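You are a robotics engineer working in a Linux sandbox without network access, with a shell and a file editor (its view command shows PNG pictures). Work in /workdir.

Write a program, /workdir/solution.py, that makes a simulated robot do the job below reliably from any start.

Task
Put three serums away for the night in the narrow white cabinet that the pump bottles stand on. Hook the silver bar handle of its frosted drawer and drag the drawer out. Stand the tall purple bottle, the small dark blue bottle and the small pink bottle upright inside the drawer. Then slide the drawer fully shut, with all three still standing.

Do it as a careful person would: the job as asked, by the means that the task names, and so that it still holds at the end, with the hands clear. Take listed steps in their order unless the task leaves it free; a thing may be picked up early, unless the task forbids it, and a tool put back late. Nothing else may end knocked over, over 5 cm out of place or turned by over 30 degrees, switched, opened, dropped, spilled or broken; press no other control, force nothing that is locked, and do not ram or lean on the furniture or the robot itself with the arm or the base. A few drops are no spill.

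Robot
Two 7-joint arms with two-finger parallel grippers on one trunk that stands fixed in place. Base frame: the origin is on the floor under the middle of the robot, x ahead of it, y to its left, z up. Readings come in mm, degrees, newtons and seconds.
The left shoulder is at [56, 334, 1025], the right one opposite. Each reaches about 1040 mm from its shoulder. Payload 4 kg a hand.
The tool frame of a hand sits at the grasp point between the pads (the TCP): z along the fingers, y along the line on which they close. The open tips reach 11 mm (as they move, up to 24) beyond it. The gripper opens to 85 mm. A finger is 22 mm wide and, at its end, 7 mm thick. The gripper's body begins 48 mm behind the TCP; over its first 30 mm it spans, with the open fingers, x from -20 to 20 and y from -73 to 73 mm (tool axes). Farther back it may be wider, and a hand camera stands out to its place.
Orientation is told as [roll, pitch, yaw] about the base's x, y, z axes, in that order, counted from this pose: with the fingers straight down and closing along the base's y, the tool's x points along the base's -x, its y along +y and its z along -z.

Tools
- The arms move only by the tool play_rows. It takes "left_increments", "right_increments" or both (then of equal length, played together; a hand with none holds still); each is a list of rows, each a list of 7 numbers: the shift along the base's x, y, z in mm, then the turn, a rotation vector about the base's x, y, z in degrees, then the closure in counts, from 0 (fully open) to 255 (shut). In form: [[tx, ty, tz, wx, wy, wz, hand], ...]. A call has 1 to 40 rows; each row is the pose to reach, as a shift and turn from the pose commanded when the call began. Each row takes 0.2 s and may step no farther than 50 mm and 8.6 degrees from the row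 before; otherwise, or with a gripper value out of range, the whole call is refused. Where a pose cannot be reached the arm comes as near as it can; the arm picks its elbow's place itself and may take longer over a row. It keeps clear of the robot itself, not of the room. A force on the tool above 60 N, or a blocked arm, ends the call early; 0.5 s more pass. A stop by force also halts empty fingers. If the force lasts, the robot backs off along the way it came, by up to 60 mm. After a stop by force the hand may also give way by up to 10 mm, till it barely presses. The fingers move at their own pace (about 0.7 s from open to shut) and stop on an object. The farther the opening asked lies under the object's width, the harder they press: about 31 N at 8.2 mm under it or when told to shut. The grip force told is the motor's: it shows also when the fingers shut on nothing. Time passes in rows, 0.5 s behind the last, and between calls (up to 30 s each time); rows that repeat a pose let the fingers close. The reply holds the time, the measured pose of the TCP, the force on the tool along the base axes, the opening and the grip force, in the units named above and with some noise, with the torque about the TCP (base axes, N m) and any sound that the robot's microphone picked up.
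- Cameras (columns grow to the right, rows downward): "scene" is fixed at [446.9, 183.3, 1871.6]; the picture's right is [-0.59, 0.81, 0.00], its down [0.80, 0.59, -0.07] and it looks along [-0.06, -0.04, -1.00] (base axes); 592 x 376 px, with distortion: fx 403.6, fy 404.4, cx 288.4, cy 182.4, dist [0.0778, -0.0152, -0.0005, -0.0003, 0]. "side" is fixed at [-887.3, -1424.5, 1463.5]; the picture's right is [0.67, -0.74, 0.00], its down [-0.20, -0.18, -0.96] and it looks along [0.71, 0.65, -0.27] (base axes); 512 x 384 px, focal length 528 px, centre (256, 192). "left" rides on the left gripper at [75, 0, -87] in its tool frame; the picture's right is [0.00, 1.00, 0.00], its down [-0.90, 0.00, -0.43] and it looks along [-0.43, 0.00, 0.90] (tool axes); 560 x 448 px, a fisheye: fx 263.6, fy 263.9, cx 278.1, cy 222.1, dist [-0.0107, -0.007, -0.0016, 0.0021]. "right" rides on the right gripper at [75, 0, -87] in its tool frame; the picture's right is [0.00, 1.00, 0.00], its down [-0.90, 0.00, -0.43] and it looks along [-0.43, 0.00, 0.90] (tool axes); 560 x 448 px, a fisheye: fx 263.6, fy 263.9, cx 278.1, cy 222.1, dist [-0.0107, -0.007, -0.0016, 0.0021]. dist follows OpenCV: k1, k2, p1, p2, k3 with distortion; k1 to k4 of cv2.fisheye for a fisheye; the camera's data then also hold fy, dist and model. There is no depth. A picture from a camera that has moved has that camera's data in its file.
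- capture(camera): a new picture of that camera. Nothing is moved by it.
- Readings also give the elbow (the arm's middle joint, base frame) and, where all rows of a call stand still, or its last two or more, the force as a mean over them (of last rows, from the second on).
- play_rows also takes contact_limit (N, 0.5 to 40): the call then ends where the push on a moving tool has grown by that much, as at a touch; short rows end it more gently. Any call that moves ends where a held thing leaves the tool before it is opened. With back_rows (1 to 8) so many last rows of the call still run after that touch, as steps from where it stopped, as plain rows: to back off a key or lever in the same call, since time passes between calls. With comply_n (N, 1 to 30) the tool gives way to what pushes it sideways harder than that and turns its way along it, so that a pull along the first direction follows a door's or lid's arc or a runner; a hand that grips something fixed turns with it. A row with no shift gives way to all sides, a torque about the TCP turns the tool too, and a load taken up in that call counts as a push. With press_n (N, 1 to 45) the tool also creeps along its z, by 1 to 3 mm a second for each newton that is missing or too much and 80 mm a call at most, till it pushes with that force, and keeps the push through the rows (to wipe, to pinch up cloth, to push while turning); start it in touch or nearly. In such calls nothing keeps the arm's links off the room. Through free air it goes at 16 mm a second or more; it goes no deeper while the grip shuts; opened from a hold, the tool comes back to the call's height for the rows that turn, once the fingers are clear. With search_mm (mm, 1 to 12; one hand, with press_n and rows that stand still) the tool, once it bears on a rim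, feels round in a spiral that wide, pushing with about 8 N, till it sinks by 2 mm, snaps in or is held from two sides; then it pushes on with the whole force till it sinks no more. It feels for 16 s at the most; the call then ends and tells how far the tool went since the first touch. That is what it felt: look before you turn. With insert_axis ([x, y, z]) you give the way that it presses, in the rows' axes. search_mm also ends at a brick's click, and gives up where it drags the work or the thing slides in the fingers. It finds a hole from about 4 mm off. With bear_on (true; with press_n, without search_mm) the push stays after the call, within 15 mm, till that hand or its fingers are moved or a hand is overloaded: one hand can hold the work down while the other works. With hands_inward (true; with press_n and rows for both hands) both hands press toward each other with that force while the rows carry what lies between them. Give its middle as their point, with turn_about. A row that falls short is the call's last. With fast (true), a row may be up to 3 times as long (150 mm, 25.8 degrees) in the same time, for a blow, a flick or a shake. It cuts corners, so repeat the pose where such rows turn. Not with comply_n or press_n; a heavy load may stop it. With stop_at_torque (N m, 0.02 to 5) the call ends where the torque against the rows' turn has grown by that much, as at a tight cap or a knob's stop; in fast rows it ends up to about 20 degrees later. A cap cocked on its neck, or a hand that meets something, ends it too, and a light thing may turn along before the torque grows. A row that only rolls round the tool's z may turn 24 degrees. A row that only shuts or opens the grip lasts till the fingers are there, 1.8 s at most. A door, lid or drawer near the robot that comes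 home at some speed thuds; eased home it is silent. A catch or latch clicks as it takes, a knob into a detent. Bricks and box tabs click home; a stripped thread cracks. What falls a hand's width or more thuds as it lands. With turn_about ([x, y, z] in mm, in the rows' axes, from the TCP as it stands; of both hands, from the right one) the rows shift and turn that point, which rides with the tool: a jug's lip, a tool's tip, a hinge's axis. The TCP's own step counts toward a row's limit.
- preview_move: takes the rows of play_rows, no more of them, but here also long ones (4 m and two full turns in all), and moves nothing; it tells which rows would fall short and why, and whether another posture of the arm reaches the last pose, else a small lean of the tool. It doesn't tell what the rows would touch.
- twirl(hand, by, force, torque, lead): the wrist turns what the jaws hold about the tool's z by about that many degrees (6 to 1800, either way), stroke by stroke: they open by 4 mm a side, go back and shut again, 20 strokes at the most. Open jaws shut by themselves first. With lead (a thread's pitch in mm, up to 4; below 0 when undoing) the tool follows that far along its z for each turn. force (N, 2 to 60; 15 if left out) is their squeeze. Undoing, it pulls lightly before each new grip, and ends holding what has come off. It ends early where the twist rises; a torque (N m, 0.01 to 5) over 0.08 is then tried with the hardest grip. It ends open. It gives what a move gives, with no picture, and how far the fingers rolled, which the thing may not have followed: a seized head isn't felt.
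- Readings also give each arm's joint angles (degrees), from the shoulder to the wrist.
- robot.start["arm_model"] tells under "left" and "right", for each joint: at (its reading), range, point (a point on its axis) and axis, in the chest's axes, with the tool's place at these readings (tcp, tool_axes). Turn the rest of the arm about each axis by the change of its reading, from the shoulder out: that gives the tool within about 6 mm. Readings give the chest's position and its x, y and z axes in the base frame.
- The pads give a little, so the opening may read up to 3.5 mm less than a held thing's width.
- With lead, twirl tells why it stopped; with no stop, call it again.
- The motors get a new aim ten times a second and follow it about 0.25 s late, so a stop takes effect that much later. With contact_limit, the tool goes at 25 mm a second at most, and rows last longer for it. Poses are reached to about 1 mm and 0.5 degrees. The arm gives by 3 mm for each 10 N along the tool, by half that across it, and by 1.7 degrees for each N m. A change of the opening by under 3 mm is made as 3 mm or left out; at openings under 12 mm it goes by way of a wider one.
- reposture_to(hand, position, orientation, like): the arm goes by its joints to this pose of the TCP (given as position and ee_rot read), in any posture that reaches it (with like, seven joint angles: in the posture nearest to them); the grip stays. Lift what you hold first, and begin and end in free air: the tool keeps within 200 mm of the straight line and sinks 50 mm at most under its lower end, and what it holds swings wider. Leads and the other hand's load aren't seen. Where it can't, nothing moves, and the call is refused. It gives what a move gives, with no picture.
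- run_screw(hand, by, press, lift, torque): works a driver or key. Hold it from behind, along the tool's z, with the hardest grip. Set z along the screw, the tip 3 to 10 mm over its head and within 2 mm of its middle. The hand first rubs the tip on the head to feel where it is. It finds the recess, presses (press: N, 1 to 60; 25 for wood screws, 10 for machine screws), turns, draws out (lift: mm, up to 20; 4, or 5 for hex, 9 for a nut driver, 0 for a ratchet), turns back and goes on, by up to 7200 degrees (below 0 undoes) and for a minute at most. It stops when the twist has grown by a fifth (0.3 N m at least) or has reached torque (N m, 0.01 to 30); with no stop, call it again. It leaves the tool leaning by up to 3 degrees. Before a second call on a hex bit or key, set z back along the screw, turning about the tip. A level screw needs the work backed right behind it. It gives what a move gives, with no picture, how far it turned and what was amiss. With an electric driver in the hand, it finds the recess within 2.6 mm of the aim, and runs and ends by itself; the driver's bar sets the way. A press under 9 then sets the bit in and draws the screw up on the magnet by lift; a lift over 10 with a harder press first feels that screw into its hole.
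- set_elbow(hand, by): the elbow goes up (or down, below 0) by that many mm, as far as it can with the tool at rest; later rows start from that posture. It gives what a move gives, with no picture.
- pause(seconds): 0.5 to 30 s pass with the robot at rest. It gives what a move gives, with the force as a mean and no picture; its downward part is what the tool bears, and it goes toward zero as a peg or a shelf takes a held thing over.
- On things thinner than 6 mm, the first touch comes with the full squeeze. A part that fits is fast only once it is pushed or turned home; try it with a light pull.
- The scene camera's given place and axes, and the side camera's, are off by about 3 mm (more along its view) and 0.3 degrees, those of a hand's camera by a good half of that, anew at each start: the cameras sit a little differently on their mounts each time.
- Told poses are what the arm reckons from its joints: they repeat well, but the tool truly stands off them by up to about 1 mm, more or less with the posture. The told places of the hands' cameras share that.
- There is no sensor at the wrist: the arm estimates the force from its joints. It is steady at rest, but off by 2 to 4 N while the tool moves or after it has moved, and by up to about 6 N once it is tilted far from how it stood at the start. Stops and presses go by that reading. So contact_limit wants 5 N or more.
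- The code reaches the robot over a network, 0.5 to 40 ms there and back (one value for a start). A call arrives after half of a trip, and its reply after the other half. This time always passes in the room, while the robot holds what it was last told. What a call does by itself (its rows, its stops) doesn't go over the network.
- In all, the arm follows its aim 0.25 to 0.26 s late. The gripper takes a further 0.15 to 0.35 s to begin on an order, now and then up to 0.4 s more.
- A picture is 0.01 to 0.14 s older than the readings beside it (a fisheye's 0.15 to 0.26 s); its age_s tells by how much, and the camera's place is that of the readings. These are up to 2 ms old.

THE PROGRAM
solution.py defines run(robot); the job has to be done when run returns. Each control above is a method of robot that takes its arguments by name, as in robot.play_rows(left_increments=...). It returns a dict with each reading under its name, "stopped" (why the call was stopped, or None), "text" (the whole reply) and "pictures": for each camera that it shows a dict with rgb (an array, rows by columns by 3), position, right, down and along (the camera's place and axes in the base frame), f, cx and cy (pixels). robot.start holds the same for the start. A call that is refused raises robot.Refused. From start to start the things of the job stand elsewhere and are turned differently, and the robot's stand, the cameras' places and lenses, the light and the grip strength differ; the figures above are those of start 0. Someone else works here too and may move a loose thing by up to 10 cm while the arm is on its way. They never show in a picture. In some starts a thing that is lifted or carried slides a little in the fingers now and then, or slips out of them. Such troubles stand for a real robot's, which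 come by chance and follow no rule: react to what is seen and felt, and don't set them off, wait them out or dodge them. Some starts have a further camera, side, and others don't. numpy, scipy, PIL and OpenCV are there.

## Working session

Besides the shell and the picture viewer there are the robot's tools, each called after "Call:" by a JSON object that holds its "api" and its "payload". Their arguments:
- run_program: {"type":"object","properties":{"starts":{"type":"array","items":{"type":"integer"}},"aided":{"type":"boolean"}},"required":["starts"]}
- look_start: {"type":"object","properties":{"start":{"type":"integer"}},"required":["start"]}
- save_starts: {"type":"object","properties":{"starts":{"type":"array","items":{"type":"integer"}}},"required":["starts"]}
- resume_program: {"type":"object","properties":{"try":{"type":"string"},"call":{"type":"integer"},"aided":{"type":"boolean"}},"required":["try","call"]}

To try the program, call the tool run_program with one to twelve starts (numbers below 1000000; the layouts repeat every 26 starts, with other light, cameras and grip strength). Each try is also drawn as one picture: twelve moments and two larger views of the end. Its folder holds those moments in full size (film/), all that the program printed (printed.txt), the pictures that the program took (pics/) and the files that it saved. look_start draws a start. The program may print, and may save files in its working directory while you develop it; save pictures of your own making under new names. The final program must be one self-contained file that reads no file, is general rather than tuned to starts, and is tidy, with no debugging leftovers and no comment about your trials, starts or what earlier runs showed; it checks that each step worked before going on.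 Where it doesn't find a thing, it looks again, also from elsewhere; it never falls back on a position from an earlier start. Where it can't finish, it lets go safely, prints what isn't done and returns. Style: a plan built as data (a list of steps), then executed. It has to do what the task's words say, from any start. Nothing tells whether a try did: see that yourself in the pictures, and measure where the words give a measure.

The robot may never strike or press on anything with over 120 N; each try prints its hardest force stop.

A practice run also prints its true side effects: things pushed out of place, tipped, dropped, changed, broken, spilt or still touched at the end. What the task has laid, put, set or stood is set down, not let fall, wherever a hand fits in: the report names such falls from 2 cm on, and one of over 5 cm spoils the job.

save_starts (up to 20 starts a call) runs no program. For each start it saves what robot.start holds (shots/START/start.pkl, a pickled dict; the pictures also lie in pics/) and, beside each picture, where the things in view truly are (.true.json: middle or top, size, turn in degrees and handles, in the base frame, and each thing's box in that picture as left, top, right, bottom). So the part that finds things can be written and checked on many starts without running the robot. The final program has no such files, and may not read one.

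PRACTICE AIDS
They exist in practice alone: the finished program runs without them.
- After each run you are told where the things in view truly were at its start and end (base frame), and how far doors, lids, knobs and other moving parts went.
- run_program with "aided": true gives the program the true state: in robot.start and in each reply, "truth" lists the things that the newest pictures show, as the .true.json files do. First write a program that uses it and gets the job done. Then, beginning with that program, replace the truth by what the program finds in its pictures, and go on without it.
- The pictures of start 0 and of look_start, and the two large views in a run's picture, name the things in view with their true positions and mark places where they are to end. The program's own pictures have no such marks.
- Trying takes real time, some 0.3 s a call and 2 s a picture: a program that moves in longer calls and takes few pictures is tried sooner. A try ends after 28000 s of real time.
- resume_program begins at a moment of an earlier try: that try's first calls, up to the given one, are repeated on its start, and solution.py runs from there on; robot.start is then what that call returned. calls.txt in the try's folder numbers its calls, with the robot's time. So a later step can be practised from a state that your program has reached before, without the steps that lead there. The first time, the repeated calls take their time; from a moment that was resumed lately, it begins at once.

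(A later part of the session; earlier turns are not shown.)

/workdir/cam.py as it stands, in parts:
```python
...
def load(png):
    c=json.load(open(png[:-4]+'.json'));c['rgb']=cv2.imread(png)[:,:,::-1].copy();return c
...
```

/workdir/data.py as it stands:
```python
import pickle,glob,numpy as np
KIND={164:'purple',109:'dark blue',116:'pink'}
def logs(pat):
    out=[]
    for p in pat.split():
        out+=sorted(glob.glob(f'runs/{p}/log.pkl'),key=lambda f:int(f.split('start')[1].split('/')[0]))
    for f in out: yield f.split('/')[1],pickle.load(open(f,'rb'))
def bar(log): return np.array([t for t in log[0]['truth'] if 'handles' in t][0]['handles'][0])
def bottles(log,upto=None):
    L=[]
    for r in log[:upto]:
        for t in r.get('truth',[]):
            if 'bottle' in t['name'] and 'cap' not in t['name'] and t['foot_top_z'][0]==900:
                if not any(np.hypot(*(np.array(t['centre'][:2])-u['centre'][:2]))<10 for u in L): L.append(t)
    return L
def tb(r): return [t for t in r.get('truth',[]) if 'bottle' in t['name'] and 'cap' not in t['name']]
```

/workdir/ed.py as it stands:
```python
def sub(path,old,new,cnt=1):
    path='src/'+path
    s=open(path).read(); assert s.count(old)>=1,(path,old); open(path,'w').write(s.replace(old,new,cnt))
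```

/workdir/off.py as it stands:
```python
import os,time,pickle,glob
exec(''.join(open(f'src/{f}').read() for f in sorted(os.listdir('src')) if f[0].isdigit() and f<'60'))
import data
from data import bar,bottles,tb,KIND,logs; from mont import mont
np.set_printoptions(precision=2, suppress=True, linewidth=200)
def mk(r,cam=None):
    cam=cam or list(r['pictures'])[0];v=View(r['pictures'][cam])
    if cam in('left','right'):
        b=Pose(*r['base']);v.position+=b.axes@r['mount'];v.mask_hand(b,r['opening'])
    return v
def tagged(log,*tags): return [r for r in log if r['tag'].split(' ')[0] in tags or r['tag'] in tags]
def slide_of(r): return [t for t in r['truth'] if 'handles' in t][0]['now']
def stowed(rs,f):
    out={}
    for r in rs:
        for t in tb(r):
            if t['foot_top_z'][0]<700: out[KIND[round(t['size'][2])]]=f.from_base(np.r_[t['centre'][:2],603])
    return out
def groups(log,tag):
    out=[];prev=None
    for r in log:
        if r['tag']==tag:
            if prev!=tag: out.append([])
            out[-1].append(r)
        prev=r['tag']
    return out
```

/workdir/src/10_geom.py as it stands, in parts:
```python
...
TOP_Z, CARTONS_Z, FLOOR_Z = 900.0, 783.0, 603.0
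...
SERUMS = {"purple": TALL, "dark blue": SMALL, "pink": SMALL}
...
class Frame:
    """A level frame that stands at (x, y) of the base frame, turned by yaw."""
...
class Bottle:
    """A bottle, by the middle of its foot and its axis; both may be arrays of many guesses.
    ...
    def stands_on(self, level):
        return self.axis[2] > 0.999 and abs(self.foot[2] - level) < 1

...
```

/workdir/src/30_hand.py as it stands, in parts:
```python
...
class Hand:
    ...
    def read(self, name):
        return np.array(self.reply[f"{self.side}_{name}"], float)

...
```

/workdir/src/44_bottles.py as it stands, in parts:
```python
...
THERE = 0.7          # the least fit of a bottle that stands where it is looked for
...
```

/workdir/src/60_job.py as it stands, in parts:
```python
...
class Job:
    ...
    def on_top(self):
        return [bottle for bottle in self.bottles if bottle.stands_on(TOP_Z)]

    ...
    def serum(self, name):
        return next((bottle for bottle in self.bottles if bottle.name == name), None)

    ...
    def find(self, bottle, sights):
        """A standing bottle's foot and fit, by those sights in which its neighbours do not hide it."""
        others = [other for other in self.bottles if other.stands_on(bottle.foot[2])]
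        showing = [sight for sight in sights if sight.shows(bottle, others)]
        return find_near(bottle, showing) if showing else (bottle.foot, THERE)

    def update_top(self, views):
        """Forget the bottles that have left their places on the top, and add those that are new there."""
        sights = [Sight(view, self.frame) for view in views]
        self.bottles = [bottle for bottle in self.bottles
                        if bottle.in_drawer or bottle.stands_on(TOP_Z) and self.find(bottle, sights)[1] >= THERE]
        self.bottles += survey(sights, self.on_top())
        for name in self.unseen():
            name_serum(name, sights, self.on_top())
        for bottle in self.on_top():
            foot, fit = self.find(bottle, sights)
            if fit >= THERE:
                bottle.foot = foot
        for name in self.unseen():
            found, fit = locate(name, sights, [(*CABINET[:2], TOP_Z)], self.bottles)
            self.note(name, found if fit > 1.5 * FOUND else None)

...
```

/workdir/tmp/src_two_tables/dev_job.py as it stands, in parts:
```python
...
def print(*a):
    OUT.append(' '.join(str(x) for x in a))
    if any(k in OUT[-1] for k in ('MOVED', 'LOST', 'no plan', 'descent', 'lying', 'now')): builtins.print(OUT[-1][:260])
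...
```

Call:
{"api": "run_program", "payload": {"starts": [125,126,127,128,129,130,131,132], "aided": true}}

```text
start 125: the program ran to its end; ended at 334 s after 196 calls; force stops 0; side effects: none; picture: runs/027_start125/film.png
truly, at the start (base frame, mm): serum cabinet drawer middle [900.0, 172.0, 647.0], slid to 0.0 (shut 0.0, open 330.0); serum bottle middle [771.0, 118.0, 982.0], turned 115.0 degrees; serum bottle middle [784.0, 49.0, 955.0], turned -135.0 degrees; serum bottle middle [743.0, 180.0, 958.0], turned 15.0 degrees; serum bottle cap middle [784.0, 49.0, 1000.0], turned -135.0 degrees; serum bottle cap middle [771.0, 118.0, 1051.0], turned 115.0 degrees
truly, at the end (base frame, mm): serum cabinet drawer middle [900.0, 172.0, 647.0], slid to -0.0 (shut 0.0, open 330.0); serum bottle middle [891.0, 51.0, 685.0], turned 45.0 degrees; serum bottle middle [918.0, 120.0, 658.0], turned -150.0 degrees; serum bottle middle [849.0, 97.0, 661.0], turned -43.0 degrees; serum bottle cap middle [891.0, 51.0, 754.0], turned 45.0 degrees; serum bottle cap middle [918.0, 120.0, 703.0], turned -150.0 degrees; serum bottle middle [823.0, 143.0, 959.0], turned -55.0 degrees; hydra serum box middle [922.0, 238.0, 693.0], turned -47.0 degrees; calm serum box middle [965.0, 195.0, 693.0], turned -43.0 degrees; firming serum box middle [880.0, 279.0, 693.0], turned -42.0 degrees; daily toner box middle [1007.0, 151.0, 693.0], turned -46.0 degrees; serum bottle middle [911.0, 125.0, 966.0], turned -41.0 degrees; serum bottle cap middle [819.0, 222.0, 1016.0], turned -53.0 degrees; serum bottle middle [819.0, 222.0, 963.0], turned -53.0 degrees; serum bottle middle [882.0, 172.0, 965.0], turned -57.0 degrees; cleanser bottle cap middle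 [907.0, 296.0, 1053.0], turned -41.0 degrees
truly, parts that move: serum cabinet drawer slides from 0 (shut) to 330 (open) mm: 0 at the start, 0 to 325.9 on the way, -0 at the end; backrest release lever turns from 0 (shut) to 25 (open) degrees: -0 at the start, -0 to -0 on the way, -0 at the end
moved pink [ 94. 119. 900.] [-46. -39.   0.]
look_on_top  [2.8s]
The three serums stand in the drawer, and it is shut.

start 126: the program ran to its end; ended at 333 s after 196 calls; force stops 0; side effects: none; picture: runs/027_start126/film.png
truly, at the start (base frame, mm): serum cabinet drawer middle [900.0, 172.0, 647.0], slid to 0.0 (shut 0.0, open 330.0); serum bottle middle [826.0, 27.0, 982.0], turned 117.0 degrees; serum bottle middle [840.0, 105.0, 955.0], turned -135.0 degrees; serum bottle middle [807.0, 192.0, 958.0], turned -7.0 degrees; serum bottle cap middle [826.0, 27.0, 1051.0], turned 117.0 degrees
truly, at the end (base frame, mm): serum cabinet drawer middle [900.0, 172.0, 647.0], slid to -0.0 (shut 0.0, open 330.0); serum bottle middle [887.0, 47.0, 685.0], turned 49.0 degrees; serum bottle middle [916.0, 115.0, 658.0], turned 176.0 degrees; serum bottle middle [846.0, 93.0, 661.0], turned -65.0 degrees; serum bottle cap middle [887.0, 47.0, 754.0], turned 49.0 degrees; serum bottle cap middle [916.0, 115.0, 703.0], turned 176.0 degrees; hydra serum box middle [922.0, 238.0, 693.0], turned -47.0 degrees; calm serum box middle [965.0, 195.0, 693.0], turned -43.0 degrees; firming serum box middle [880.0, 279.0, 693.0], turned -42.0 degrees; daily toner box middle [1007.0, 151.0, 693.0], turned -46.0 degrees; serum bottle middle [879.0, 199.0, 959.0], turned -55.0 degrees; serum bottle cap middle [875.0, 278.0, 1016.0], turned -53.0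 degrees; serum bottle middle [967.0, 181.0, 966.0], turned -41.0 degrees; hydra serum box middle [982.0, 296.0, 693.0], turned -47.0 degrees; serum bottle middle [875.0, 278.0, 963.0], turned -53.0 degrees; calm serum box middle [1024.0, 255.0, 693.0], turned -48.0 degrees
truly, parts that move: serum cabinet drawer slides from 0 (shut) to 330 (open) mm: 0 at the start, 0 to 323 on the way, -0 at the end; backrest release lever turns from 0 (shut) to 25 (open) degrees: -0 at the start, -0 to -0 on the way, -0 at the end
moved purple [ 47. -52. 900.] [  6. -10.   0.]
look_on_top  [2.6s]
The three serums stand in the drawer, and it is shut.

start 127: the program ran to its end; ended at 270 s after 153 calls; force stops 0; side effects: none; picture: runs/027_start127/film.png
truly, at the start (base frame, mm): serum cabinet drawer middle [935.0, 137.0, 647.0], slid to 0.0 (shut 0.0, open 330.0); serum bottle middle [974.0, 37.0, 982.0], turned -50.0 degrees; serum bottle middle [891.0, 85.0, 955.0], turned -135.0 degrees; serum bottle middle [851.0, 110.0, 958.0], turned 53.0 degrees
truly, at the end (base frame, mm): serum cabinet drawer middle [708.0, -91.0, 647.0], slid to 322.3 (shut 0.0, open 330.0); serum bottle middle [974.0, 37.0, 982.0], turned -50.0 degrees; serum cabinet drawer inside top [738.0, -61.0, 603.0], turned -45.0 degrees; serum bottle middle [891.0, 85.0, 955.0], turned -135.0 degrees; serum bottle middle [699.0, -217.0, 661.0], turned 16.0 degrees; hydra serum box middle [730.0, -26.0, 693.0], turned -47.0 degrees; calm serum box middle [773.0, -68.0, 693.0], turned -43.0 degrees; firming serum box middle [687.0, 15.0, 693.0], turned -42.0 degrees; daily toner box middle [815.0, -112.0, 693.0], turned -46.0 degrees; hydra serum box middle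 [789.0, 33.0, 693.0], turned -47.0 degrees; calm serum box middle [832.0, -9.0, 693.0], turned -48.0 degrees; firming serum box middle [749.0, 77.0, 693.0], turned -45.0 degrees; daily toner box middle [875.0, -50.0, 693.0], turned -47.0 degrees; serum bottle cap middle [926.0, 259.0, 1016.0], turned -53.0 degrees; backrest release lever middle [813.0, -561.0, 608.0], turned to -0.0 degrees (shut 0.0, open 25.0); serum bottle middle [926.0, 259.0, 963.0], turned -53.0 degrees
truly, parts that move: serum cabinet drawer slides from 0 (shut) to 330 (open) mm: 0 at the start, 0 to 322.4 on the way, 322.3 at the end; backrest release lever turns from 0 (shut) to 25 (open) degrees: -0 at the start, -0 to -0 on the way, -0 at the end
moved dark blue [131.  -7. 900.] [ 14. -11.   0.]
look_on_top  [2.9s]
look_on_top  [2.8s]
Stopped: the purple bottle is out of reach, the dark blue bottle is out of reach. Not done: stand the second serum in the drawer; stand the third serum in the drawer; slide the drawer shut; take the hand off the bar.

start 128: the program ran to its end; ended at 370 s after 214 calls; force stops 0; side effects: none; picture: runs/027_start128/film.png
truly, at the start (base frame, mm): serum cabinet drawer middle [935.0, 136.0, 647.0], slid to 0.0 (shut 0.0, open 330.0); serum bottle middle [781.0, 181.0, 982.0], turned -162.0 degrees; serum bottle middle [818.0, 73.0, 955.0], turned -135.0 degrees; serum bottle middle [985.0, 26.0, 958.0], turned 33.0 degrees; serum bottle cap middle [781.0, 181.0, 1051.0], turned -162.0 degrees; serum bottle cap middle [818.0, 73.0, 1000.0], turned -135.0 degrees
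truly, at the end (base frame, mm): serum cabinet drawer middle [935.0, 136.0, 647.0], slid to -0.0 (shut 0.0, open 330.0); serum bottle middle [925.0, 12.0, 685.0], turned 139.0 degrees; serum bottle middle [954.0, 88.0, 658.0], turned -148.0 degrees; serum bottle middle [884.0, 58.0, 661.0], turned -4.0 degrees; serum bottle cap middle [925.0, 12.0, 754.0], turned 139.0 degrees; serum bottle cap middle [954.0, 88.0, 703.0], turned -148.0 degrees; hydra serum box middle [958.0, 202.0, 693.0], turned -48.0 degrees; calm serum box middle [1001.0, 159.0, 693.0], turned -43.0 degrees; firming serum box middle [915.0, 243.0, 693.0], turned -42.0 degrees; daily toner box middle [1042.0, 116.0, 693.0], turned -46.0 degrees; serum bottle middle [856.0, 168.0, 959.0], turned -55.0 degrees; serum bottle cap middle [853.0, 247.0, 1016.0], turned -53.0 degrees; serum bottle middle [944.0, 149.0, 966.0], turned -41.0 degrees; serum bottle middle [916.0, 196.0, 965.0], turned -57.0 degrees; serum bottle middle [853.0, 247.0, 963.0], turned -53.0 degrees; serum bottle middle [1006.0, 85.0, 986.0], turned -42.0 degrees
truly, parts that move: serum cabinet drawer slides from 0 (shut) to 330 (open) mm: 0 at the start, 0 to 322.2 on the way, -0 at the end; backrest release lever turns from 0 (shut) to 25 (open) degrees: -0 at the start, -0 to -0 on the way, -0 at the end
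moved pink [ 156. -113.  900.] [ 11. -15.   0.]
look_on_top  [3.0s]
The three serums stand in the drawer, and it is shut.

start 129: the program ran to its end; ended at 331 s after 198 calls; force stops 0; side effects: none; picture: runs/027_start129/film.png
truly, at the start (base frame, mm): serum cabinet drawer middle [865.0, 207.0, 647.0], slid to 0.0 (shut 0.0, open 330.0); serum bottle middle [812.0, 184.0, 982.0], turned -154.0 degrees; serum bottle middle [750.0, 141.0, 955.0], turned -135.0 degrees; serum bottle middle [861.0, 42.0, 958.0], turned -6.0 degrees
truly, at the end (base frame, mm): serum cabinet drawer middle [865.0, 207.0, 647.0], slid to -0.0 (shut 0.0, open 330.0); serum bottle middle [883.0, 148.0, 685.0], turned -135.0 degrees; serum bottle middle [857.0, 81.0, 658.0], turned 163.0 degrees; serum bottle middle [816.0, 126.0, 661.0], turned -55.0 degrees; serum bottle cap middle [857.0, 81.0, 703.0], turned 163.0 degrees; serum bottle cap middle [883.0, 148.0, 754.0], turned -135.0 degrees; serum bottle cap middle [785.0, 315.0, 1016.0], turned -53.0 degrees; hydra serum box middle [887.0, 273.0, 693.0], turned -48.0 degrees; calm serum box middle [930.0, 230.0, 693.0], turned -43.0 degrees; firming serum box middle [844.0, 314.0, 693.0], turned -42.0 degrees; daily toner box middle [972.0, 186.0, 693.0], turned -46.0 degrees; cleanser bottle cap middle [873.0, 389.0, 1053.0], turned -41.0 degrees; serum bottle middle [785.0, 315.0, 963.0], turned -53.0 degrees; serum bottle middle [788.0, 236.0, 959.0], turned -55.0 degrees; serum bottle middle [875.0, 218.0, 966.0], turned -41.0 degrees; serum bottle cap middle [909.0, 433.0, 1048.0], turned -50.0 degrees
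truly, parts that move: serum cabinet drawer slides from 0 (shut) to 330 (open) mm: 0 at the start, 0 to 319.7 on the way, -0 at the end; backrest release lever turns from 0 (shut) to 25 (open) degrees: -0 at the start, -0 to -0 on the way, -0 at the end
moved pink [  80. -114.  900.] [ 9. 29.  0.]
look_on_top  [2.9s]
The three serums stand in the drawer, and it is shut.

start 130: the program ran to its end; ended at 338 s after 195 calls; force stops 0; side effects: none; picture: runs/027_start130/film.png
truly, at the start (base frame, mm): serum cabinet drawer middle [829.0, 172.0, 647.0], slid to 0.0 (shut 0.0, open 330.0); serum bottle middle [661.0, 151.0, 982.0], turned 42.0 degrees; serum bottle middle [706.0, 114.0, 955.0], turned -135.0 degrees; serum bottle middle [868.0, -8.0, 958.0], turned -64.0 degrees; serum bottle cap middle [661.0, 151.0, 1051.0], turned 42.0 degrees; serum bottle cap middle [706.0, 114.0, 1000.0], turned -135.0 degrees; serum bottle cap middle [742.0, 288.0, 1016.0], turned -53.0 degrees; serum bottle middle [745.0, 209.0, 959.0], turned -55.0 degrees; serum bottle middle [742.0, 288.0, 963.0], turned -53.0 degrees; serum bottle middle [804.0, 237.0, 965.0], turned -57.0 degrees
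truly, at the end (base frame, mm): serum cabinet drawer middle [829.0, 172.0, 647.0], slid to -0.0 (shut 0.0, open 330.0); serum bottle middle [820.0, 46.0, 685.0], turned 7.0 degrees; serum bottle middle [847.0, 114.0, 658.0], turned -153.0 degrees; serum bottle middle [777.0, 91.0, 661.0], turned -110.0 degrees; serum bottle cap middle [820.0, 46.0, 754.0], turned 7.0 degrees; serum bottle cap middle [847.0, 114.0, 703.0], turned -153.0 degrees; serum bottle cap middle [742.0, 288.0, 1016.0], turned -53.0 degrees; cleanser bottle cap middle [829.0, 361.0, 1053.0], turned -41.0 degrees; serum bottle middle [742.0, 288.0, 963.0], turned -53.0 degrees; hydra serum box middle [852.0, 238.0, 693.0], turned -47.0 degrees; calm serum box middle [895.0, 195.0, 693.0], turned -43.0 degrees; firming serum box middle [809.0, 279.0, 693.0], turned -42.0 degrees; daily toner box middle [936.0, 151.0, 693.0], turned -46.0 degrees; serum bottle cap middle [866.0, 405.0, 1048.0], turned -50.0 degrees; serum bottle middle [745.0, 209.0, 959.0], turned -55.0 degrees; cleanser bottle middle [829.0, 361.0, 984.0], turned -41.0 degrees
truly, parts that move: serum cabinet drawer slides from 0 (shut) to 330 (open) mm: 0 at the start, 0 to 320.4 on the way, -0 at the end; backrest release lever turns from 0 (shut) to 25 (open) degrees: -0 at the start, -0 to -0 on the way, -0 at the end
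moved purple [ 65. 104. 900.] [30. -5.  0.]
look_on_top  [3.0s]
The three serums stand in the drawer, and it is shut.

start 131: the program ran to its end; ended at 329 s after 194 calls; force stops 0; side effects: none; picture: runs/027_start131/film.png
truly, at the start (base frame, mm): serum cabinet drawer middle [829.0, 172.0, 647.0], slid to 0.0 (shut 0.0, open 330.0); serum bottle middle [672.0, 165.0, 982.0], turned 176.0 degrees; serum bottle middle [793.0, 129.0, 955.0], turned -135.0 degrees; serum bottle middle [789.0, 69.0, 958.0], turned 48.0 degrees; serum bottle cap middle [672.0, 165.0, 1051.0], turned 176.0 degrees; serum bottle cap middle [793.0, 129.0, 1000.0], turned -135.0 degrees; serum bottle cap middle [829.0, 303.0, 1016.0], turned -53.0 degrees; serum bottle middle [832.0, 223.0, 959.0], turned -55.0 degrees
truly, at the end (base frame, mm): serum cabinet drawer middle [601.0, -56.0, 647.0], slid to 322.4 (shut 0.0, open 330.0); serum bottle middle [592.0, -183.0, 685.0], turned 131.0 degrees; serum cabinet drawer inside top [632.0, -26.0, 603.0], turned -45.0 degrees; serum bottle middle [620.0, -115.0, 658.0], turned -115.0 degrees; serum bottle middle [789.0, 69.0, 958.0], turned 48.0 degrees; serum bottle cap middle [592.0, -183.0, 754.0], turned 131.0 degrees; serum bottle cap middle [620.0, -115.0, 703.0], turned -115.0 degrees; hydra serum box middle [624.0, 9.0, 693.0], turned -48.0 degrees; calm serum box middle [667.0, -33.0, 693.0], turned -43.0 degrees; serum bottle cap middle [829.0, 303.0, 1016.0], turned -53.0 degrees; firming serum box middle [581.0, 51.0, 693.0], turned -42.0 degrees; daily toner box middle [708.0, -77.0, 693.0], turned -46.0 degrees; serum bottle middle [829.0, 303.0, 963.0], turned -53.0 degrees; cleanser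 bottle cap middle [916.0, 376.0, 1053.0], turned -41.0 degrees; serum bottle middle [832.0, 223.0, 959.0], turned -55.0 degrees; hydra serum box middle [683.0, 68.0, 693.0], turned -47.0 degrees
truly, parts that move: serum cabinet drawer slides from 0 (shut) to 330 (open) mm: 0 at the start, 0 to 322.4 on the way, 322.4 at the end; backrest release lever turns from 0 (shut) to 25 (open) degrees: -0 at the start, -0 to -0 on the way, -0 at the end
moved pink [100. -44. 900.] [ -8. -16.   0.]
look_on_top  [3.0s]
look_on_top  [2.7s]
Stopped: the pink bottle is out of reach. Not done: stand the third serum in the drawer; slide the drawer shut; take the hand off the bar.

start 132: the program ran to its end; ended at 334 s after 196 calls; force stops 0; side effects: none; picture: runs/027_start132/film.png
truly, at the start (base frame, mm): serum cabinet drawer middle [935.0, 137.0, 647.0], slid to 0.0 (shut 0.0, open 330.0); serum bottle middle [757.0, 166.0, 982.0], turned -163.0 degrees; serum bottle middle [803.0, 88.0, 955.0], turned -135.0 degrees; serum bottle middle [950.0, -32.0, 958.0], turned -81.0 degrees; serum bottle cap middle [757.0, 166.0, 1051.0], turned -163.0 degrees
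truly, at the end (base frame, mm): serum cabinet drawer middle [935.0, 137.0, 647.0], slid to -0.0 (shut 0.0, open 330.0); serum bottle middle [927.0, 10.0, 685.0], turned 150.0 degrees; serum bottle middle [953.0, 79.0, 658.0], turned -146.0 degrees; serum bottle middle [884.0, 55.0, 661.0], turned -128.0 degrees; serum bottle cap middle [927.0, 10.0, 754.0], turned 150.0 degrees; serum bottle cap middle [953.0, 79.0, 703.0], turned -146.0 degrees; hydra serum box middle [958.0, 202.0, 693.0], turned -47.0 degrees; calm serum box middle [1001.0, 160.0, 693.0], turned -43.0 degrees; firming serum box middle [915.0, 243.0, 693.0], turned -42.0 degrees; daily toner box middle [1042.0, 116.0, 693.0], turned -46.0 degrees; serum bottle cap middle [839.0, 261.0, 1016.0], turned -53.0 degrees; serum bottle middle [842.0, 182.0, 959.0], turned -55.0 degrees; serum bottle middle [930.0, 164.0, 966.0], turned -41.0 degrees; serum bottle middle [839.0, 261.0, 963.0], turned -53.0 degrees; cleanser bottle cap middle [927.0, 335.0, 1053.0], turned -41.0 degrees; serum bottle middle [901.0, 211.0, 965.0], turned -57.0 degrees
truly, parts that move: serum cabinet drawer slides from 0 (shut) to 330 (open) mm: 0 at the start, 0 to 323.2 on the way, -0 at the end; backrest release lever turns from 0 (shut) to 25 (open) degrees: -0 at the start, -0 to -0 on the way, -0 at the end
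moved dark blue [ 73.  58. 900.] [-25.  16.   0.]
look_on_top  [2.9s]
The three serums stand in the drawer, and it is shut.
```

```bash
cd /workdir; for s in 127 131; do echo == $s; grep -A28 MOVED runs/027_start$s/out.txt | cut -c1-170; done; echo == 128; grep -A40 MOVED runs/027_start128/out.txt | cut -c1-150 | grep -v "stop set_down"
```

```text
== 127
MOVED dark blue [131.1  -6.8 900. ] [ 13.9 -11.5   0. ]
choose dark blue [144.9 -18.3 900. ]  gap 13 h 53 yaw -61 pitch 35 away [ 0.  0. 60.] place [169.3 -50.1 655.5] p35 [3.2s]
   near dark blue [-7.6  1.4  0. ] 0.55
sight_neighbours dark blue False [0.2s]
update_top 5 views 17 bottles unseen [] frame [793.7  -2.5  45. ] [2.6s]
look_on_top  [2.9s]
come_to_standing dark blue False q[48, 56, -11, 35, 74, 80, -85] [3.2s]
choose NONE [15.5s]
update_top 5 views 17 bottles unseen [] frame [793.7  -2.5  45. ] [2.5s]
look_on_top  [2.8s]
   near pink [1.7 0.9 0. ] 1.42
look_in_drawer ['pink'] [0.5s]
choose NONE [14.5s]
== 131
MOVED pink [ 99.6 -44.4 900. ] [ -8.4 -15.9   0. ]
choose dark blue [144.4  -4.8 900. ]  gap 13 h 53 yaw -61 pitch 35 away [-24.5  43.6  60. ] place [169.3 -50.1 655.5] p35 [2.3s]
   near dark blue [-0.4  0.1  0. ] 1.55
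   near pink [7.7 2.5 0. ] 0.30
sight_neighbours dark blue False [0.1s]
update_top 5 views 17 bottles unseen [] frame [687.7  30.5  44.9] [2.6s]
look_on_top  [3.0s]
come_to_standing dark blue False q[40, 45, -37, 65, 90, 93, -105] [3.2s]
choose dark blue [144.1  -4.7 900. ]  gap 4 h 53 yaw -101 pitch 35 away [ 20.3 108.1  60. ] place [169.3 -50.1 655.5] p35 [4.3s]
   near dark blue [-0.3  0.2  0. ] 1.38
   near dark blue [-0.3 -0.1  0. ] 1.01
   near dark blue [-0.4  1.2  0. ] 0.79
come_to_standing dark blue True q[-30, 79, -89, 71, 61, 41, 24] [0.5s]
sag dark blue -0.5 [0.0s]
take dark blue True w29.1 [0.1s]
   stop set_down stopped in row 27 (left hand): the force on the tool changed by as much as was asked; the commanded pose now l
set_down [-0.2  0.3  0.3] [0.0s]
carry dark blue True q[57, 46, 27, 105, 24, -27, -38] [0.1s]
   near purple [0.4 1.8 0. ] 1.33
   near dark blue [ 0.3 -0.3  0. ] 1.26
look_in_drawer ['dark blue', 'purple'] [0.5s]
choose NONE [15.5s]
update_top 5 views 17 bottles unseen [] frame [687.7  30.5  44.9] [2.3s]
look_on_top  [2.7s]
   near purple [0.2 1.9 0. ] 1.32
   near dark blue [ 0.1 -0.4  0. ] 1.24
look_in_drawer ['dark blue', 'purple'] [0.6s]
choose NONE [15.2s]
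== 128
MOVED pink [ 156.2 -112.8  900. ] [ 10.6 -14.6   0. ]
choose purple [120.7 140.2 900. ]  gap 13 h 95 yaw -57 pitch 35 away [ 0.  0. 60.] place [103.4 -80.3 698.3] p35 [1.2s]
   near purple [-0.2 -0.4  0. ] 1.65
   near purple [ 0.8 -1.1  0. ] 1.30
   near purple [-1.2  1.2  0. ] 0.97
come_to_standing purple True q[-12, 40, -38, 94, 111, 19, -96] [0.6s]
sag purple -0.5 [0.0s]
take purple True w35.1 [0.2s]
set_down [ 0.1 -0.9  1.2] [0.0s]
carry purple True q[8, 72, -59, 68, 73, 16, -16] [0.1s]
   near purple [1.8 1.9 0. ] 1.28
look_in_drawer ['purple'] [0.5s]
choose dark blue [ 71.3  36.9 900. ]  gap 13 h 53 yaw -64 pitch 35 away [ 0.  0. 60.] place [169.3 -50.1 655.5] p35 [2.2s]
   near dark blue [-0.1 -0.5  0. ] 1.61
   near dark blue [ 0.8 -0.6  0. ] 1.19
   near dark blue [-1.2  1.2  0. ] 1.17
come_to_standing dark blue True q[5, 47, -24, 83, 111, 13, -98] [0.5s]
sag dark blue -0.5 [0.1s]
take dark blue True w29.6 [0.2s]
set_down [-0.6 -0.4 58.7] [0.0s]
carry dark blue True q[16, 59, -37, 80, 126, 21, -101] [0.1s]
   near purple [1.4 2.9 0. ] 1.27
   near dark blue [8.5 5.6 0. ] 1.43
look_in_drawer ['dark blue', 'purple'] [0.5s]
choose pink [ 166.8 -127.4  900. ]  gap 4 h 51 yaw -47 pitch 20 away [-34.   36.6  60. ] place [ 361.1 -116.4  951.2] p20 [2.5s]
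   near pink [-8.2 10.   0. ] 1.17
   near pink [-0.9  2.4  0. ] 1.47
   near pink [-0.5 -0.   0. ] 1.85
come_to_standing pink True q[38, 76, 51, 40, -21, 11, -31] [0.4s]
sag pink -0.5 [0.0s]
take pink True w29.6 [0.2s]
set_down [-0.6  0.2  0.1] [0.0s]
carry pink True q[51, 71, 71, 33, -21, 36, -46] [0.0s]
update_top 5 views 16 bottles unseen [] frame [793.1  -3.2  44.8] [2.6s]
look_on_top  [3.0s]
choose pink [  44.5 -119.9  900. ] [-0. -0.  1.] gap 13 h 53 yaw -70 pitch 35 away [ 0.  0. 60.] place [106.  -17.5 655.5] p35 [3.0s]
   near pink [-0.3  0.4  0. ] 1.75
```

```bash
cd /workdir && cat > t_mv.py <<'E'
from off import *
exec(open('src/60_job.py').read())
import sys,copy
from multiprocessing import Pool
class J(Job):
    def __init__(s,f): s.frame=f; s.bottles=[]; s.slide=321
def one(d):
    log=pickle.load(open(d+'/log.pkl','rb')); out=[]
    G=groups(log,'look_on_top')
    if not G: return []
    g=G[0][:5]; f=Frame(*g[0]['frame']); j=J(f)
    j.update_top([mk(r) for r in [r for r in log if r['tag']==''][:5]])
    i0=[i for i,r in enumerate(log) if r is g[0]][0]
    gone={r['tag'].split(' ',1)[1] for r in log[:i0] if r['tag'].startswith('take ')}
    ref=[b for b in j.bottles if b.name not in gone]
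    V=[mk(r) for r in g]; rng=np.random.default_rng(1)
    for b0 in [b for b in ref if b.name]+[None]:
        for D in ((8,13,17,21,26,35,70) if b0 else (0,)):
            j.bottles=copy.deepcopy(ref)+[Bottle(n,SERUMS[n],[0,0,603]) for n in gone]
            if b0:
                b=j.serum(b0.name)
                for _ in range(200):
                    a=rng.uniform(0,6.28); p=b0.foot+D*np.array([np.cos(a),np.sin(a),0])
                    if 30<p[0] and abs(p[1])<160 and all(o is b or np.linalg.norm(o.foot-p)>36 for o in j.on_top()): break
                b.foot=p
            j.update_top(V); T=j.on_top()
            Dm=cdist([b.foot for b in T],[b.foot for b in ref])
            ghosts=[(b.foot[:2].round(),b.build.height) for b,e in zip(T,Dm.min(1)) if e>10]; lost=[b.foot[:2].round() for b,e in zip(ref,Dm.min(0)) if e>10]
            err=max([np.linalg.norm(j.serum(b.name).foot-b.foot) if j.serum(b.name) else 99 for b in ref if b.name])
            bad=bool(ghosts or lost or err>5)
            out.append(bad)
            if bad: print(d,b0 and b0.name,b0 and b0.foot[:2].round(),D,'err %.1f'%err,'ghosts',ghosts,'lost',lost,flush=True)
    return out
if __name__=='__main__':
    R=sum(Pool(2).map(one,sorted(glob.glob(sys.argv[1])),1),[]); print(sum(R),'bad of',len(R))
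E
time python t_mv.py 'runs/027_*' | sed 's/array//g' | cut -c1-200
```

```text
runs/027_start126 pink [150.  78.] 8 err 0.4 ghosts [(([423.,  89.]), 175)] lost []
runs/027_start125 dark blue [34. -3.] 8 err 5.7 ghosts [(([ 307., -101.]), 175), (([346.,  88.]), 175)] lost []
runs/027_start126 pink [150.  78.] 13 err 2.5 ghosts [(([423.,  89.]), 175)] lost []
runs/027_start125 dark blue [34. -3.] 13 err 4.8 ghosts [(([ 307., -101.]), 175), (([346.,  88.]), 175)] lost []
runs/027_start126 pink [150.  78.] 17 err 3.8 ghosts [(([141.,  72.]), 116), (([423.,  89.]), 175)] lost []
runs/027_start125 dark blue [34. -3.] 17 err 6.0 ghosts [(([ 307., -101.]), 175), (([346.,  88.]), 175)] lost []
runs/027_start126 pink [150.  78.] 21 err 0.4 ghosts [(([423.,  89.]), 175)] lost []
runs/027_start125 dark blue [34. -3.] 21 err 21.0 ghosts [(([ 43., -22.]), 116), (([ 307., -101.]), 175), (([346.,  88.]), 175), (([24.,  3.]), 132)] lost [([34., -3.])]
runs/027_start126 pink [150.  78.] 26 err 0.4 ghosts [(([423.,  89.]), 175)] lost []
runs/027_start125 dark blue [34. -3.] 26 err 6.0 ghosts [(([ 307., -101.]), 175), (([346.,  88.]), 175)] lost []
runs/027_start126 pink [150.  78.] 35 err 0.4 ghosts [(([423.,  89.]), 175)] lost []
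runs/027_start125 dark blue [34. -3.] 35 err 6.0 ghosts [(([ 307., -101.]), 175), (([346.,  88.]), 175)] lost []
runs/027_start126 pink [150.  78.] 70 err 0.4 ghosts [(([423.,  89.]), 175)] lost []
runs/027_start125 dark blue [34. -3.] 70 err 6.0 ghosts [(([ 307., -101.]), 175), (([346.,  88.]), 175)] lost []
runs/027_start126 None None 0 err 0.3 ghosts [(([423.,  89.]), 175)] lost []
runs/027_start125 pink [ 94. 119.] 8 err 6.0 ghosts [(([ 307., -101.]), 175), (([346.,  88.]), 175)] lost []
runs/027_start127 purple [157. -99.] 8 err 0.9 ghosts [(([443.,  92.]), 175), (([ 405., -100.]), 175)] lost []
runs/027_start125 pink [ 94. 119.] 13 err 6.0 ghosts [(([ 307., -101.]), 175), (([346.,  88.]), 175)] lost []
runs/027_start127 purple [157. -99.] 13 err 2.6 ghosts [(([443.,  92.]), 175), (([ 405., -100.]), 175)] lost []
runs/027_start125 pink [ 94. 119.] 17 err 6.0 ghosts [(([ 307., -101.]), 175), (([346.,  88.]), 175)] lost []
runs/027_start127 purple [157. -99.] 17 err 3.7 ghosts [(([ 144., -111.]), 175), (([443.,  92.]), 175), (([ 405., -100.]), 175)] lost []
runs/027_start125 pink [ 94. 119.] 21 err 6.0 ghosts [(([ 307., -101.]), 175), (([346.,  88.]), 175)] lost []
runs/027_start127 purple [157. -99.] 21 err 0.9 ghosts [(([443.,  92.]), 175), (([ 405., -100.]), 175)] lost []
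runs/027_start125 pink [ 94. 119.] 26 err 6.0 ghosts [(([ 307., -101.]), 175), (([346.,  88.]), 175)] lost []
runs/027_start127 purple [157. -99.] 26 err 0.9 ghosts [(([443.,  92.]), 175), (([ 405., -100.]), 175)] lost []
runs/027_start125 pink [ 94. 119.] 35 err 6.0 ghosts [(([ 307., -101.]), 175), (([346.,  88.]), 175)] lost []
runs/027_start125 pink [ 94. 119.] 70 err 6.0 ghosts [(([ 307., -101.]), 175), (([346.,  88.]), 175)] lost []
runs/027_start127 purple [157. -99.] 35 err 0.9 ghosts [(([443.,  92.]), 175), (([ 405., -100.]), 175)] lost []
runs/027_start125 None None 0 err 6.0 ghosts [(([ 307., -101.]), 175), (([346.,  88.]), 175)] lost []
runs/027_start127 purple [157. -99.] 70 err 0.9 ghosts [(([443.,  92.]), 175), (([ 405., -100.]), 175)] lost []
runs/027_start127 dark blue [132.  -5.] 8 err 0.9 ghosts [(([443.,  92.]), 175), (([ 405., -100.]), 175)] lost []
runs/027_start127 dark blue [132.  -5.] 13 err 2.8 ghosts [(([443.,  92.]), 175), (([ 405., -100.]), 175)] lost []
runs/027_start127 dark blue [132.  -5.] 17 err 9.3 ghosts [(([443.,  92.]), 175), (([ 405., -100.]), 175), (([113.,  -4.]), 132)] lost []
runs/027_start129 pink [  80. -114.] 8 err 1.2 ghosts [(([387., 131.]), 175)] lost []
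runs/027_start127 dark blue [132.  -5.] 21 err 21.0 ghosts [(([111., -10.]), 116), (([443.,  92.]), 175), (([ 405., -100.]), 175)] lost []
runs/027_start129 pink [  80. -114.] 13 err 4.4 ghosts [(([387., 131.]), 175), (([  69., -105.]), 132)] lost []
runs/027_start127 dark blue [132.  -5.] 26 err 0.9 ghosts [(([443.,  92.]), 175), (([ 405., -100.]), 175)] lost []
runs/027_start127 dark blue [132.  -5.] 35 err 0.9 ghosts [(([443.,  92.]), 175), (([ 405., -100.]), 175)] lost []
runs/027_start129 pink [  80. -114.] 17 err 3.6 ghosts [(([  75., -123.]), 116), (([387., 131.]), 175)] lost []
runs/027_start127 dark blue [132.  -5.] 70 err 0.9 ghosts [(([443.,  92.]), 175), (([ 405., -100.]), 175)] lost []
runs/027_start129 pink [  80. -114.] 21 err 10.3 ghosts [(([  91., -114.]), 116), (([  72., -120.]), 116), (([387., 131.]), 175)] lost [([  80., -114.])]
runs/027_start127 None None 0 err 0.9 ghosts [(([443.,  92.]), 175), (([ 405., -100.]), 175)] lost []
runs/027_start129 pink [  80. -114.] 26 err 15.0 ghosts [(([ 80., -99.]), 116), (([387., 131.]), 175)] lost []
runs/027_start129 pink [  80. -114.] 35 err 1.3 ghosts [(([387., 131.]), 175)] lost []
runs/027_start130 pink [ 100. -156.] 8 err 2.5 ghosts [(([351., -52.]), 175), (([389., 140.]), 175)] lost []
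runs/027_start129 pink [  80. -114.] 70 err 1.3 ghosts [(([387., 131.]), 175)] lost []
runs/027_start130 pink [ 100. -156.] 13 err 2.7 ghosts [(([351., -52.]), 175), (([389., 140.]), 175)] lost []
runs/027_start129 dark blue [71. 35.] 8 err 1.2 ghosts [(([387., 131.]), 175)] lost []
runs/027_start130 pink [ 100. -156.] 17 err 3.8 ghosts [(([351., -52.]), 175), (([  84., -150.]), 132), (([389., 140.]), 175)] lost []
runs/027_start129 dark blue [71. 35.] 13 err 2.9 ghosts [(([387., 131.]), 175)] lost []
runs/027_start130 pink [ 100. -156.] 21 err 10.0 ghosts [(([351., -52.]), 175), (([389., 140.]), 175)] lost []
runs/027_start129 dark blue [71. 35.] 17 err 5.2 ghosts [(([387., 131.]), 175)] lost []
runs/027_start130 pink [ 100. -156.] 26 err 2.5 ghosts [(([351., -52.]), 175), (([389., 140.]), 175)] lost []
runs/027_start129 dark blue [71. 35.] 21 err 1.2 ghosts [(([387., 131.]), 175)] lost []
runs/027_start130 pink [ 100. -156.] 35 err 2.5 ghosts [(([351., -52.]), 175), (([389., 140.]), 175)] lost []
runs/027_start129 dark blue [71. 35.] 26 err 1.2 ghosts [(([387., 131.]), 175)] lost []
runs/027_start130 pink [ 100. -156.] 70 err 2.5 ghosts [(([351., -52.]), 175), (([389., 140.]), 175)] lost []
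runs/027_start129 dark blue [71. 35.] 35 err 1.2 ghosts [(([387., 131.]), 175)] lost []
runs/027_start130 dark blue [70. 45.] 8 err 2.4 ghosts [(([351., -52.]), 175), (([389., 140.]), 175)] lost []
runs/027_start129 dark blue [71. 35.] 70 err 1.2 ghosts [(([387., 131.]), 175)] lost []
runs/027_start130 dark blue [70. 45.] 13 err 2.9 ghosts [(([351., -52.]), 175), (([389., 140.]), 175)] lost []
runs/027_start129 purple [146.  21.] 8 err 1.2 ghosts [(([387., 131.]), 175)] lost []
runs/027_start130 dark blue [70. 45.] 17 err 5.0 ghosts [(([351., -52.]), 175), (([389., 140.]), 175)] lost []
runs/027_start130 dark blue [70. 45.] 21 err 2.5 ghosts [(([351., -52.]), 175), (([389., 140.]), 175)] lost []
runs/027_start129 purple [146.  21.] 13 err 3.0 ghosts [(([387., 131.]), 175)] lost []
runs/027_start130 dark blue [70. 45.] 26 err 2.5 ghosts [(([351., -52.]), 175), (([389., 140.]), 175)] lost []
runs/027_start129 purple [146.  21.] 17 err 7.3 ghosts [(([387., 131.]), 175)] lost []
runs/027_start130 dark blue [70. 45.] 35 err 2.5 ghosts [(([351., -52.]), 175), (([389., 140.]), 175)] lost []
runs/027_start129 purple [146.  21.] 21 err 1.2 ghosts [(([387., 131.]), 175)] lost []
runs/027_start130 dark blue [70. 45.] 70 err 2.5 ghosts [(([351., -52.]), 175), (([389., 140.]), 175)] lost []
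runs/027_start129 purple [146.  21.] 26 err 1.2 ghosts [(([387., 131.]), 175)] lost []
runs/027_start130 purple [ 65. 104.] 8 err 2.5 ghosts [(([351., -52.]), 175), (([389., 140.]), 175)] lost []
runs/027_start129 purple [146.  21.] 35 err 1.2 ghosts [(([387., 131.]), 175)] lost []
runs/027_start130 purple [ 65. 104.] 13 err 2.5 ghosts [(([351., -52.]), 175), (([389., 140.]), 175)] lost []
runs/027_start129 purple [146.  21.] 70 err 1.2 ghosts [(([387., 131.]), 175)] lost []
runs/027_start130 purple [ 65. 104.] 17 err 2.5 ghosts [(([351., -52.]), 175), (([389., 140.]), 175)] lost []
runs/027_start129 None None 0 err 1.2 ghosts [(([387., 131.]), 175)] lost []
runs/027_start130 purple [ 65. 104.] 21 err 2.5 ghosts [(([351., -52.]), 175), (([389., 140.]), 175)] lost []
runs/027_start130 purple [ 65. 104.] 26 err 2.5 ghosts [(([351., -52.]), 175), (([389., 140.]), 175)] lost []
runs/027_start131 dark blue [144.  -5.] 8 err 0.6 ghosts [(([456.,  92.]), 175)] lost []
runs/027_start130 purple [ 65. 104.] 35 err 2.5 ghosts [(([351., -52.]), 175), (([389., 140.]), 175)] lost []
runs/027_start131 dark blue [144.  -5.] 13 err 2.4 ghosts [(([456.,  92.]), 175)] lost []
runs/027_start130 purple [ 65. 104.] 70 err 2.5 ghosts [(([351., -52.]), 175), (([389., 140.]), 175)] lost []
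runs/027_start131 dark blue [144.  -5.] 17 err 3.7 ghosts [(([456.,  92.]), 175), (([132.,  -6.]), 116)] lost []
runs/027_start130 None None 0 err 2.5 ghosts [(([351., -52.]), 175), (([389., 140.]), 175)] lost []
runs/027_start131 dark blue [144.  -5.] 21 err 0.6 ghosts [(([456.,  92.]), 175)] lost []
runs/027_start131 dark blue [144.  -5.] 26 err 0.6 ghosts [(([456.,  92.]), 175)] lost []
runs/027_start132 pink [  93. -129.] 8 err 0.7 ghosts [(([348., -39.]), 175), (([387., 153.]), 175), (([393.,  -6.]), 175)] lost []
runs/027_start131 dark blue [144.  -5.] 35 err 0.6 ghosts [(([456.,  92.]), 175)] lost []
runs/027_start132 pink [  93. -129.] 13 err 5.9 ghosts [(([348., -39.]), 175), (([  81., -120.]), 132), (([387., 153.]), 175), (([393.,  -6.]), 175)] lost []
runs/027_start131 dark blue [144.  -5.] 70 err 0.6 ghosts [(([456.,  92.]), 175)] lost []
runs/027_start132 pink [  93. -129.] 17 err 3.6 ghosts [(([  81., -132.]), 116), (([348., -39.]), 175), (([387., 153.]), 175), (([393.,  -6.]), 175)] lost []
runs/027_start131 pink [100. -44.] 8 err 0.6 ghosts [(([456.,  92.]), 175)] lost []
runs/027_start132 pink [  93. -129.] 21 err 0.7 ghosts [(([348., -39.]), 175), (([387., 153.]), 175), (([393.,  -6.]), 175)] lost []
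runs/027_start131 pink [100. -44.] 13 err 2.6 ghosts [(([456.,  92.]), 175)] lost []
runs/027_start132 pink [  93. -129.] 26 err 15.3 ghosts [(([  91., -114.]), 116), (([348., -39.]), 175), (([387., 153.]), 175), (([393.,  -6.]), 175)] lost [([  93., -129.])]
runs/027_start131 pink [100. -44.] 17 err 7.8 ghosts [(([ 90., -48.]), 116), (([456.,  92.]), 175)] lost []
runs/027_start132 pink [  93. -129.] 35 err 0.7 ghosts [(([348., -39.]), 175), (([387., 153.]), 175), (([393.,  -6.]), 175)] lost []
runs/027_start131 pink [100. -44.] 21 err 0.6 ghosts [(([456.,  92.]), 175)] lost []
runs/027_start132 pink [  93. -129.] 70 err 0.7 ghosts [(([348., -39.]), 175), (([387., 153.]), 175), (([393.,  -6.]), 175)] lost []
runs/027_start131 pink [100. -44.] 26 err 0.6 ghosts [(([456.,  92.]), 175)] lost []
runs/027_start132 dark blue [73. 58.] 8 err 0.7 ghosts [(([348., -39.]), 175), (([387., 153.]), 175), (([393.,  -6.]), 175)] lost []
runs/027_start131 pink [100. -44.] 35 err 0.6 ghosts [(([456.,  92.]), 175)] lost []
runs/027_start132 dark blue [73. 58.] 13 err 2.8 ghosts [(([348., -39.]), 175), (([387., 153.]), 175), (([393.,  -6.]), 175)] lost []
runs/027_start131 pink [100. -44.] 70 err 0.6 ghosts [(([456.,  92.]), 175)] lost []
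runs/027_start132 dark blue [73. 58.] 17 err 7.5 ghosts [(([348., -39.]), 175), (([387., 153.]), 175), (([393.,  -6.]), 175)] lost []
runs/027_start131 None None 0 err 0.6 ghosts [(([456.,  92.]), 175)] lost []
runs/027_start132 dark blue [73. 58.] 21 err 0.7 ghosts [(([348., -39.]), 175), (([387., 153.]), 175), (([393.,  -6.]), 175)] lost []
runs/027_start132 dark blue [73. 58.] 26 err 0.7 ghosts [(([348., -39.]), 175), (([387., 153.]), 175), (([393.,  -6.]), 175)] lost []
runs/027_start132 dark blue [73. 58.] 35 err 0.7 ghosts [(([348., -39.]), 175), (([387., 153.]), 175), (([393.,  -6.]), 175)] lost []
runs/027_start132 dark blue [73. 58.] 70 err 0.7 ghosts [(([348., -39.]), 175), (([387., 153.]), 175), (([393.,  -6.]), 175)] lost []
runs/027_start132 None None 0 err 0.7 ghosts [(([348., -39.]), 175), (([387., 153.]), 175), (([393.,  -6.]), 175)] lost []multiprocessing.pool.RemoteTraceback: 
"""
Traceback (most recent call last):
  File "/workdir/t_mv.py", line 29, in one
    err=max([np.linalg.norm(j.serum(b.name).foot-b.foot) if j.serum(b.name) else 99 for b in ref if b.name])
ValueError: max() iterable argument is empty
"""

The above exception was the direct cause of the following exception:

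Traceback (most recent call last):
  File "/workdir/t_mv.py", line 35, in <module>
    R=sum(Pool(2).map(one,sorted(glob.glob(sys.argv[1])),1),[]); print(sum(R),'bad of',len(R))
          ~~~~~~~~~~~^^^^^^^^^^^^^^^^^^^^^^^^^^^^^^^^^^^^^^
ValueError: max() iterable argument is empty

real	2m41.393s
user	4m44.595s
sys	0m5.881s
```

```bash
cd /workdir && python - <<'E'
from ed import sub
sub('60_job.py','''        self.bottles = [bottle for bottle in self.bottles
                        if bottle.in_drawer or bottle.stands_on(TOP_Z) and self.find(bottle, sights)[1] >= THERE]
''','''        self.bottles = [bottle for bottle in self.bottles if bottle.in_drawer or self.stays(bottle, sights)]
''')
sub('60_job.py','''    def update_top(self, views):''','''    def stays(self, bottle, sights):
        """Whether a bottle still stands at its place on the top."""
        foot, fit = self.find(bottle, sights)
        return bottle.stands_on(TOP_Z) and fit >= THERE and np.linalg.norm(foot - bottle.foot) < 7

    def update_top(self, views):''')
s=open('t_mv.py').read()
s=s.replace("if e>10]; lost=[b.foot[:2].round() for b,e in zip(ref,Dm.min(0)) if e>10]","if e>10 and b.foot[0]<280]; lost=[b.foot[:2].round() for b,e in zip(ref,Dm.min(0)) if e>10 and b.foot[0]<280]").replace("for b in ref if b.name])","for b in ref if b.name]+[0])").replace("err>5","err>7").replace("(8,13,17,21,26,35,70)","(6,9,13,17,21,26)")
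open('t_mv.py','w').write(s)
E
time python t_mv.py 'runs/027_*' | sed 's/array//g' | cut -c1-170 | tail -30
```

```text
runs/027_start128 None None 0 err 0.0 ghosts [(([  44., -120.]), 116)] lost []
1 bad of 98
real	2m17.642s
user	4m12.538s
sys	0m4.923s
```

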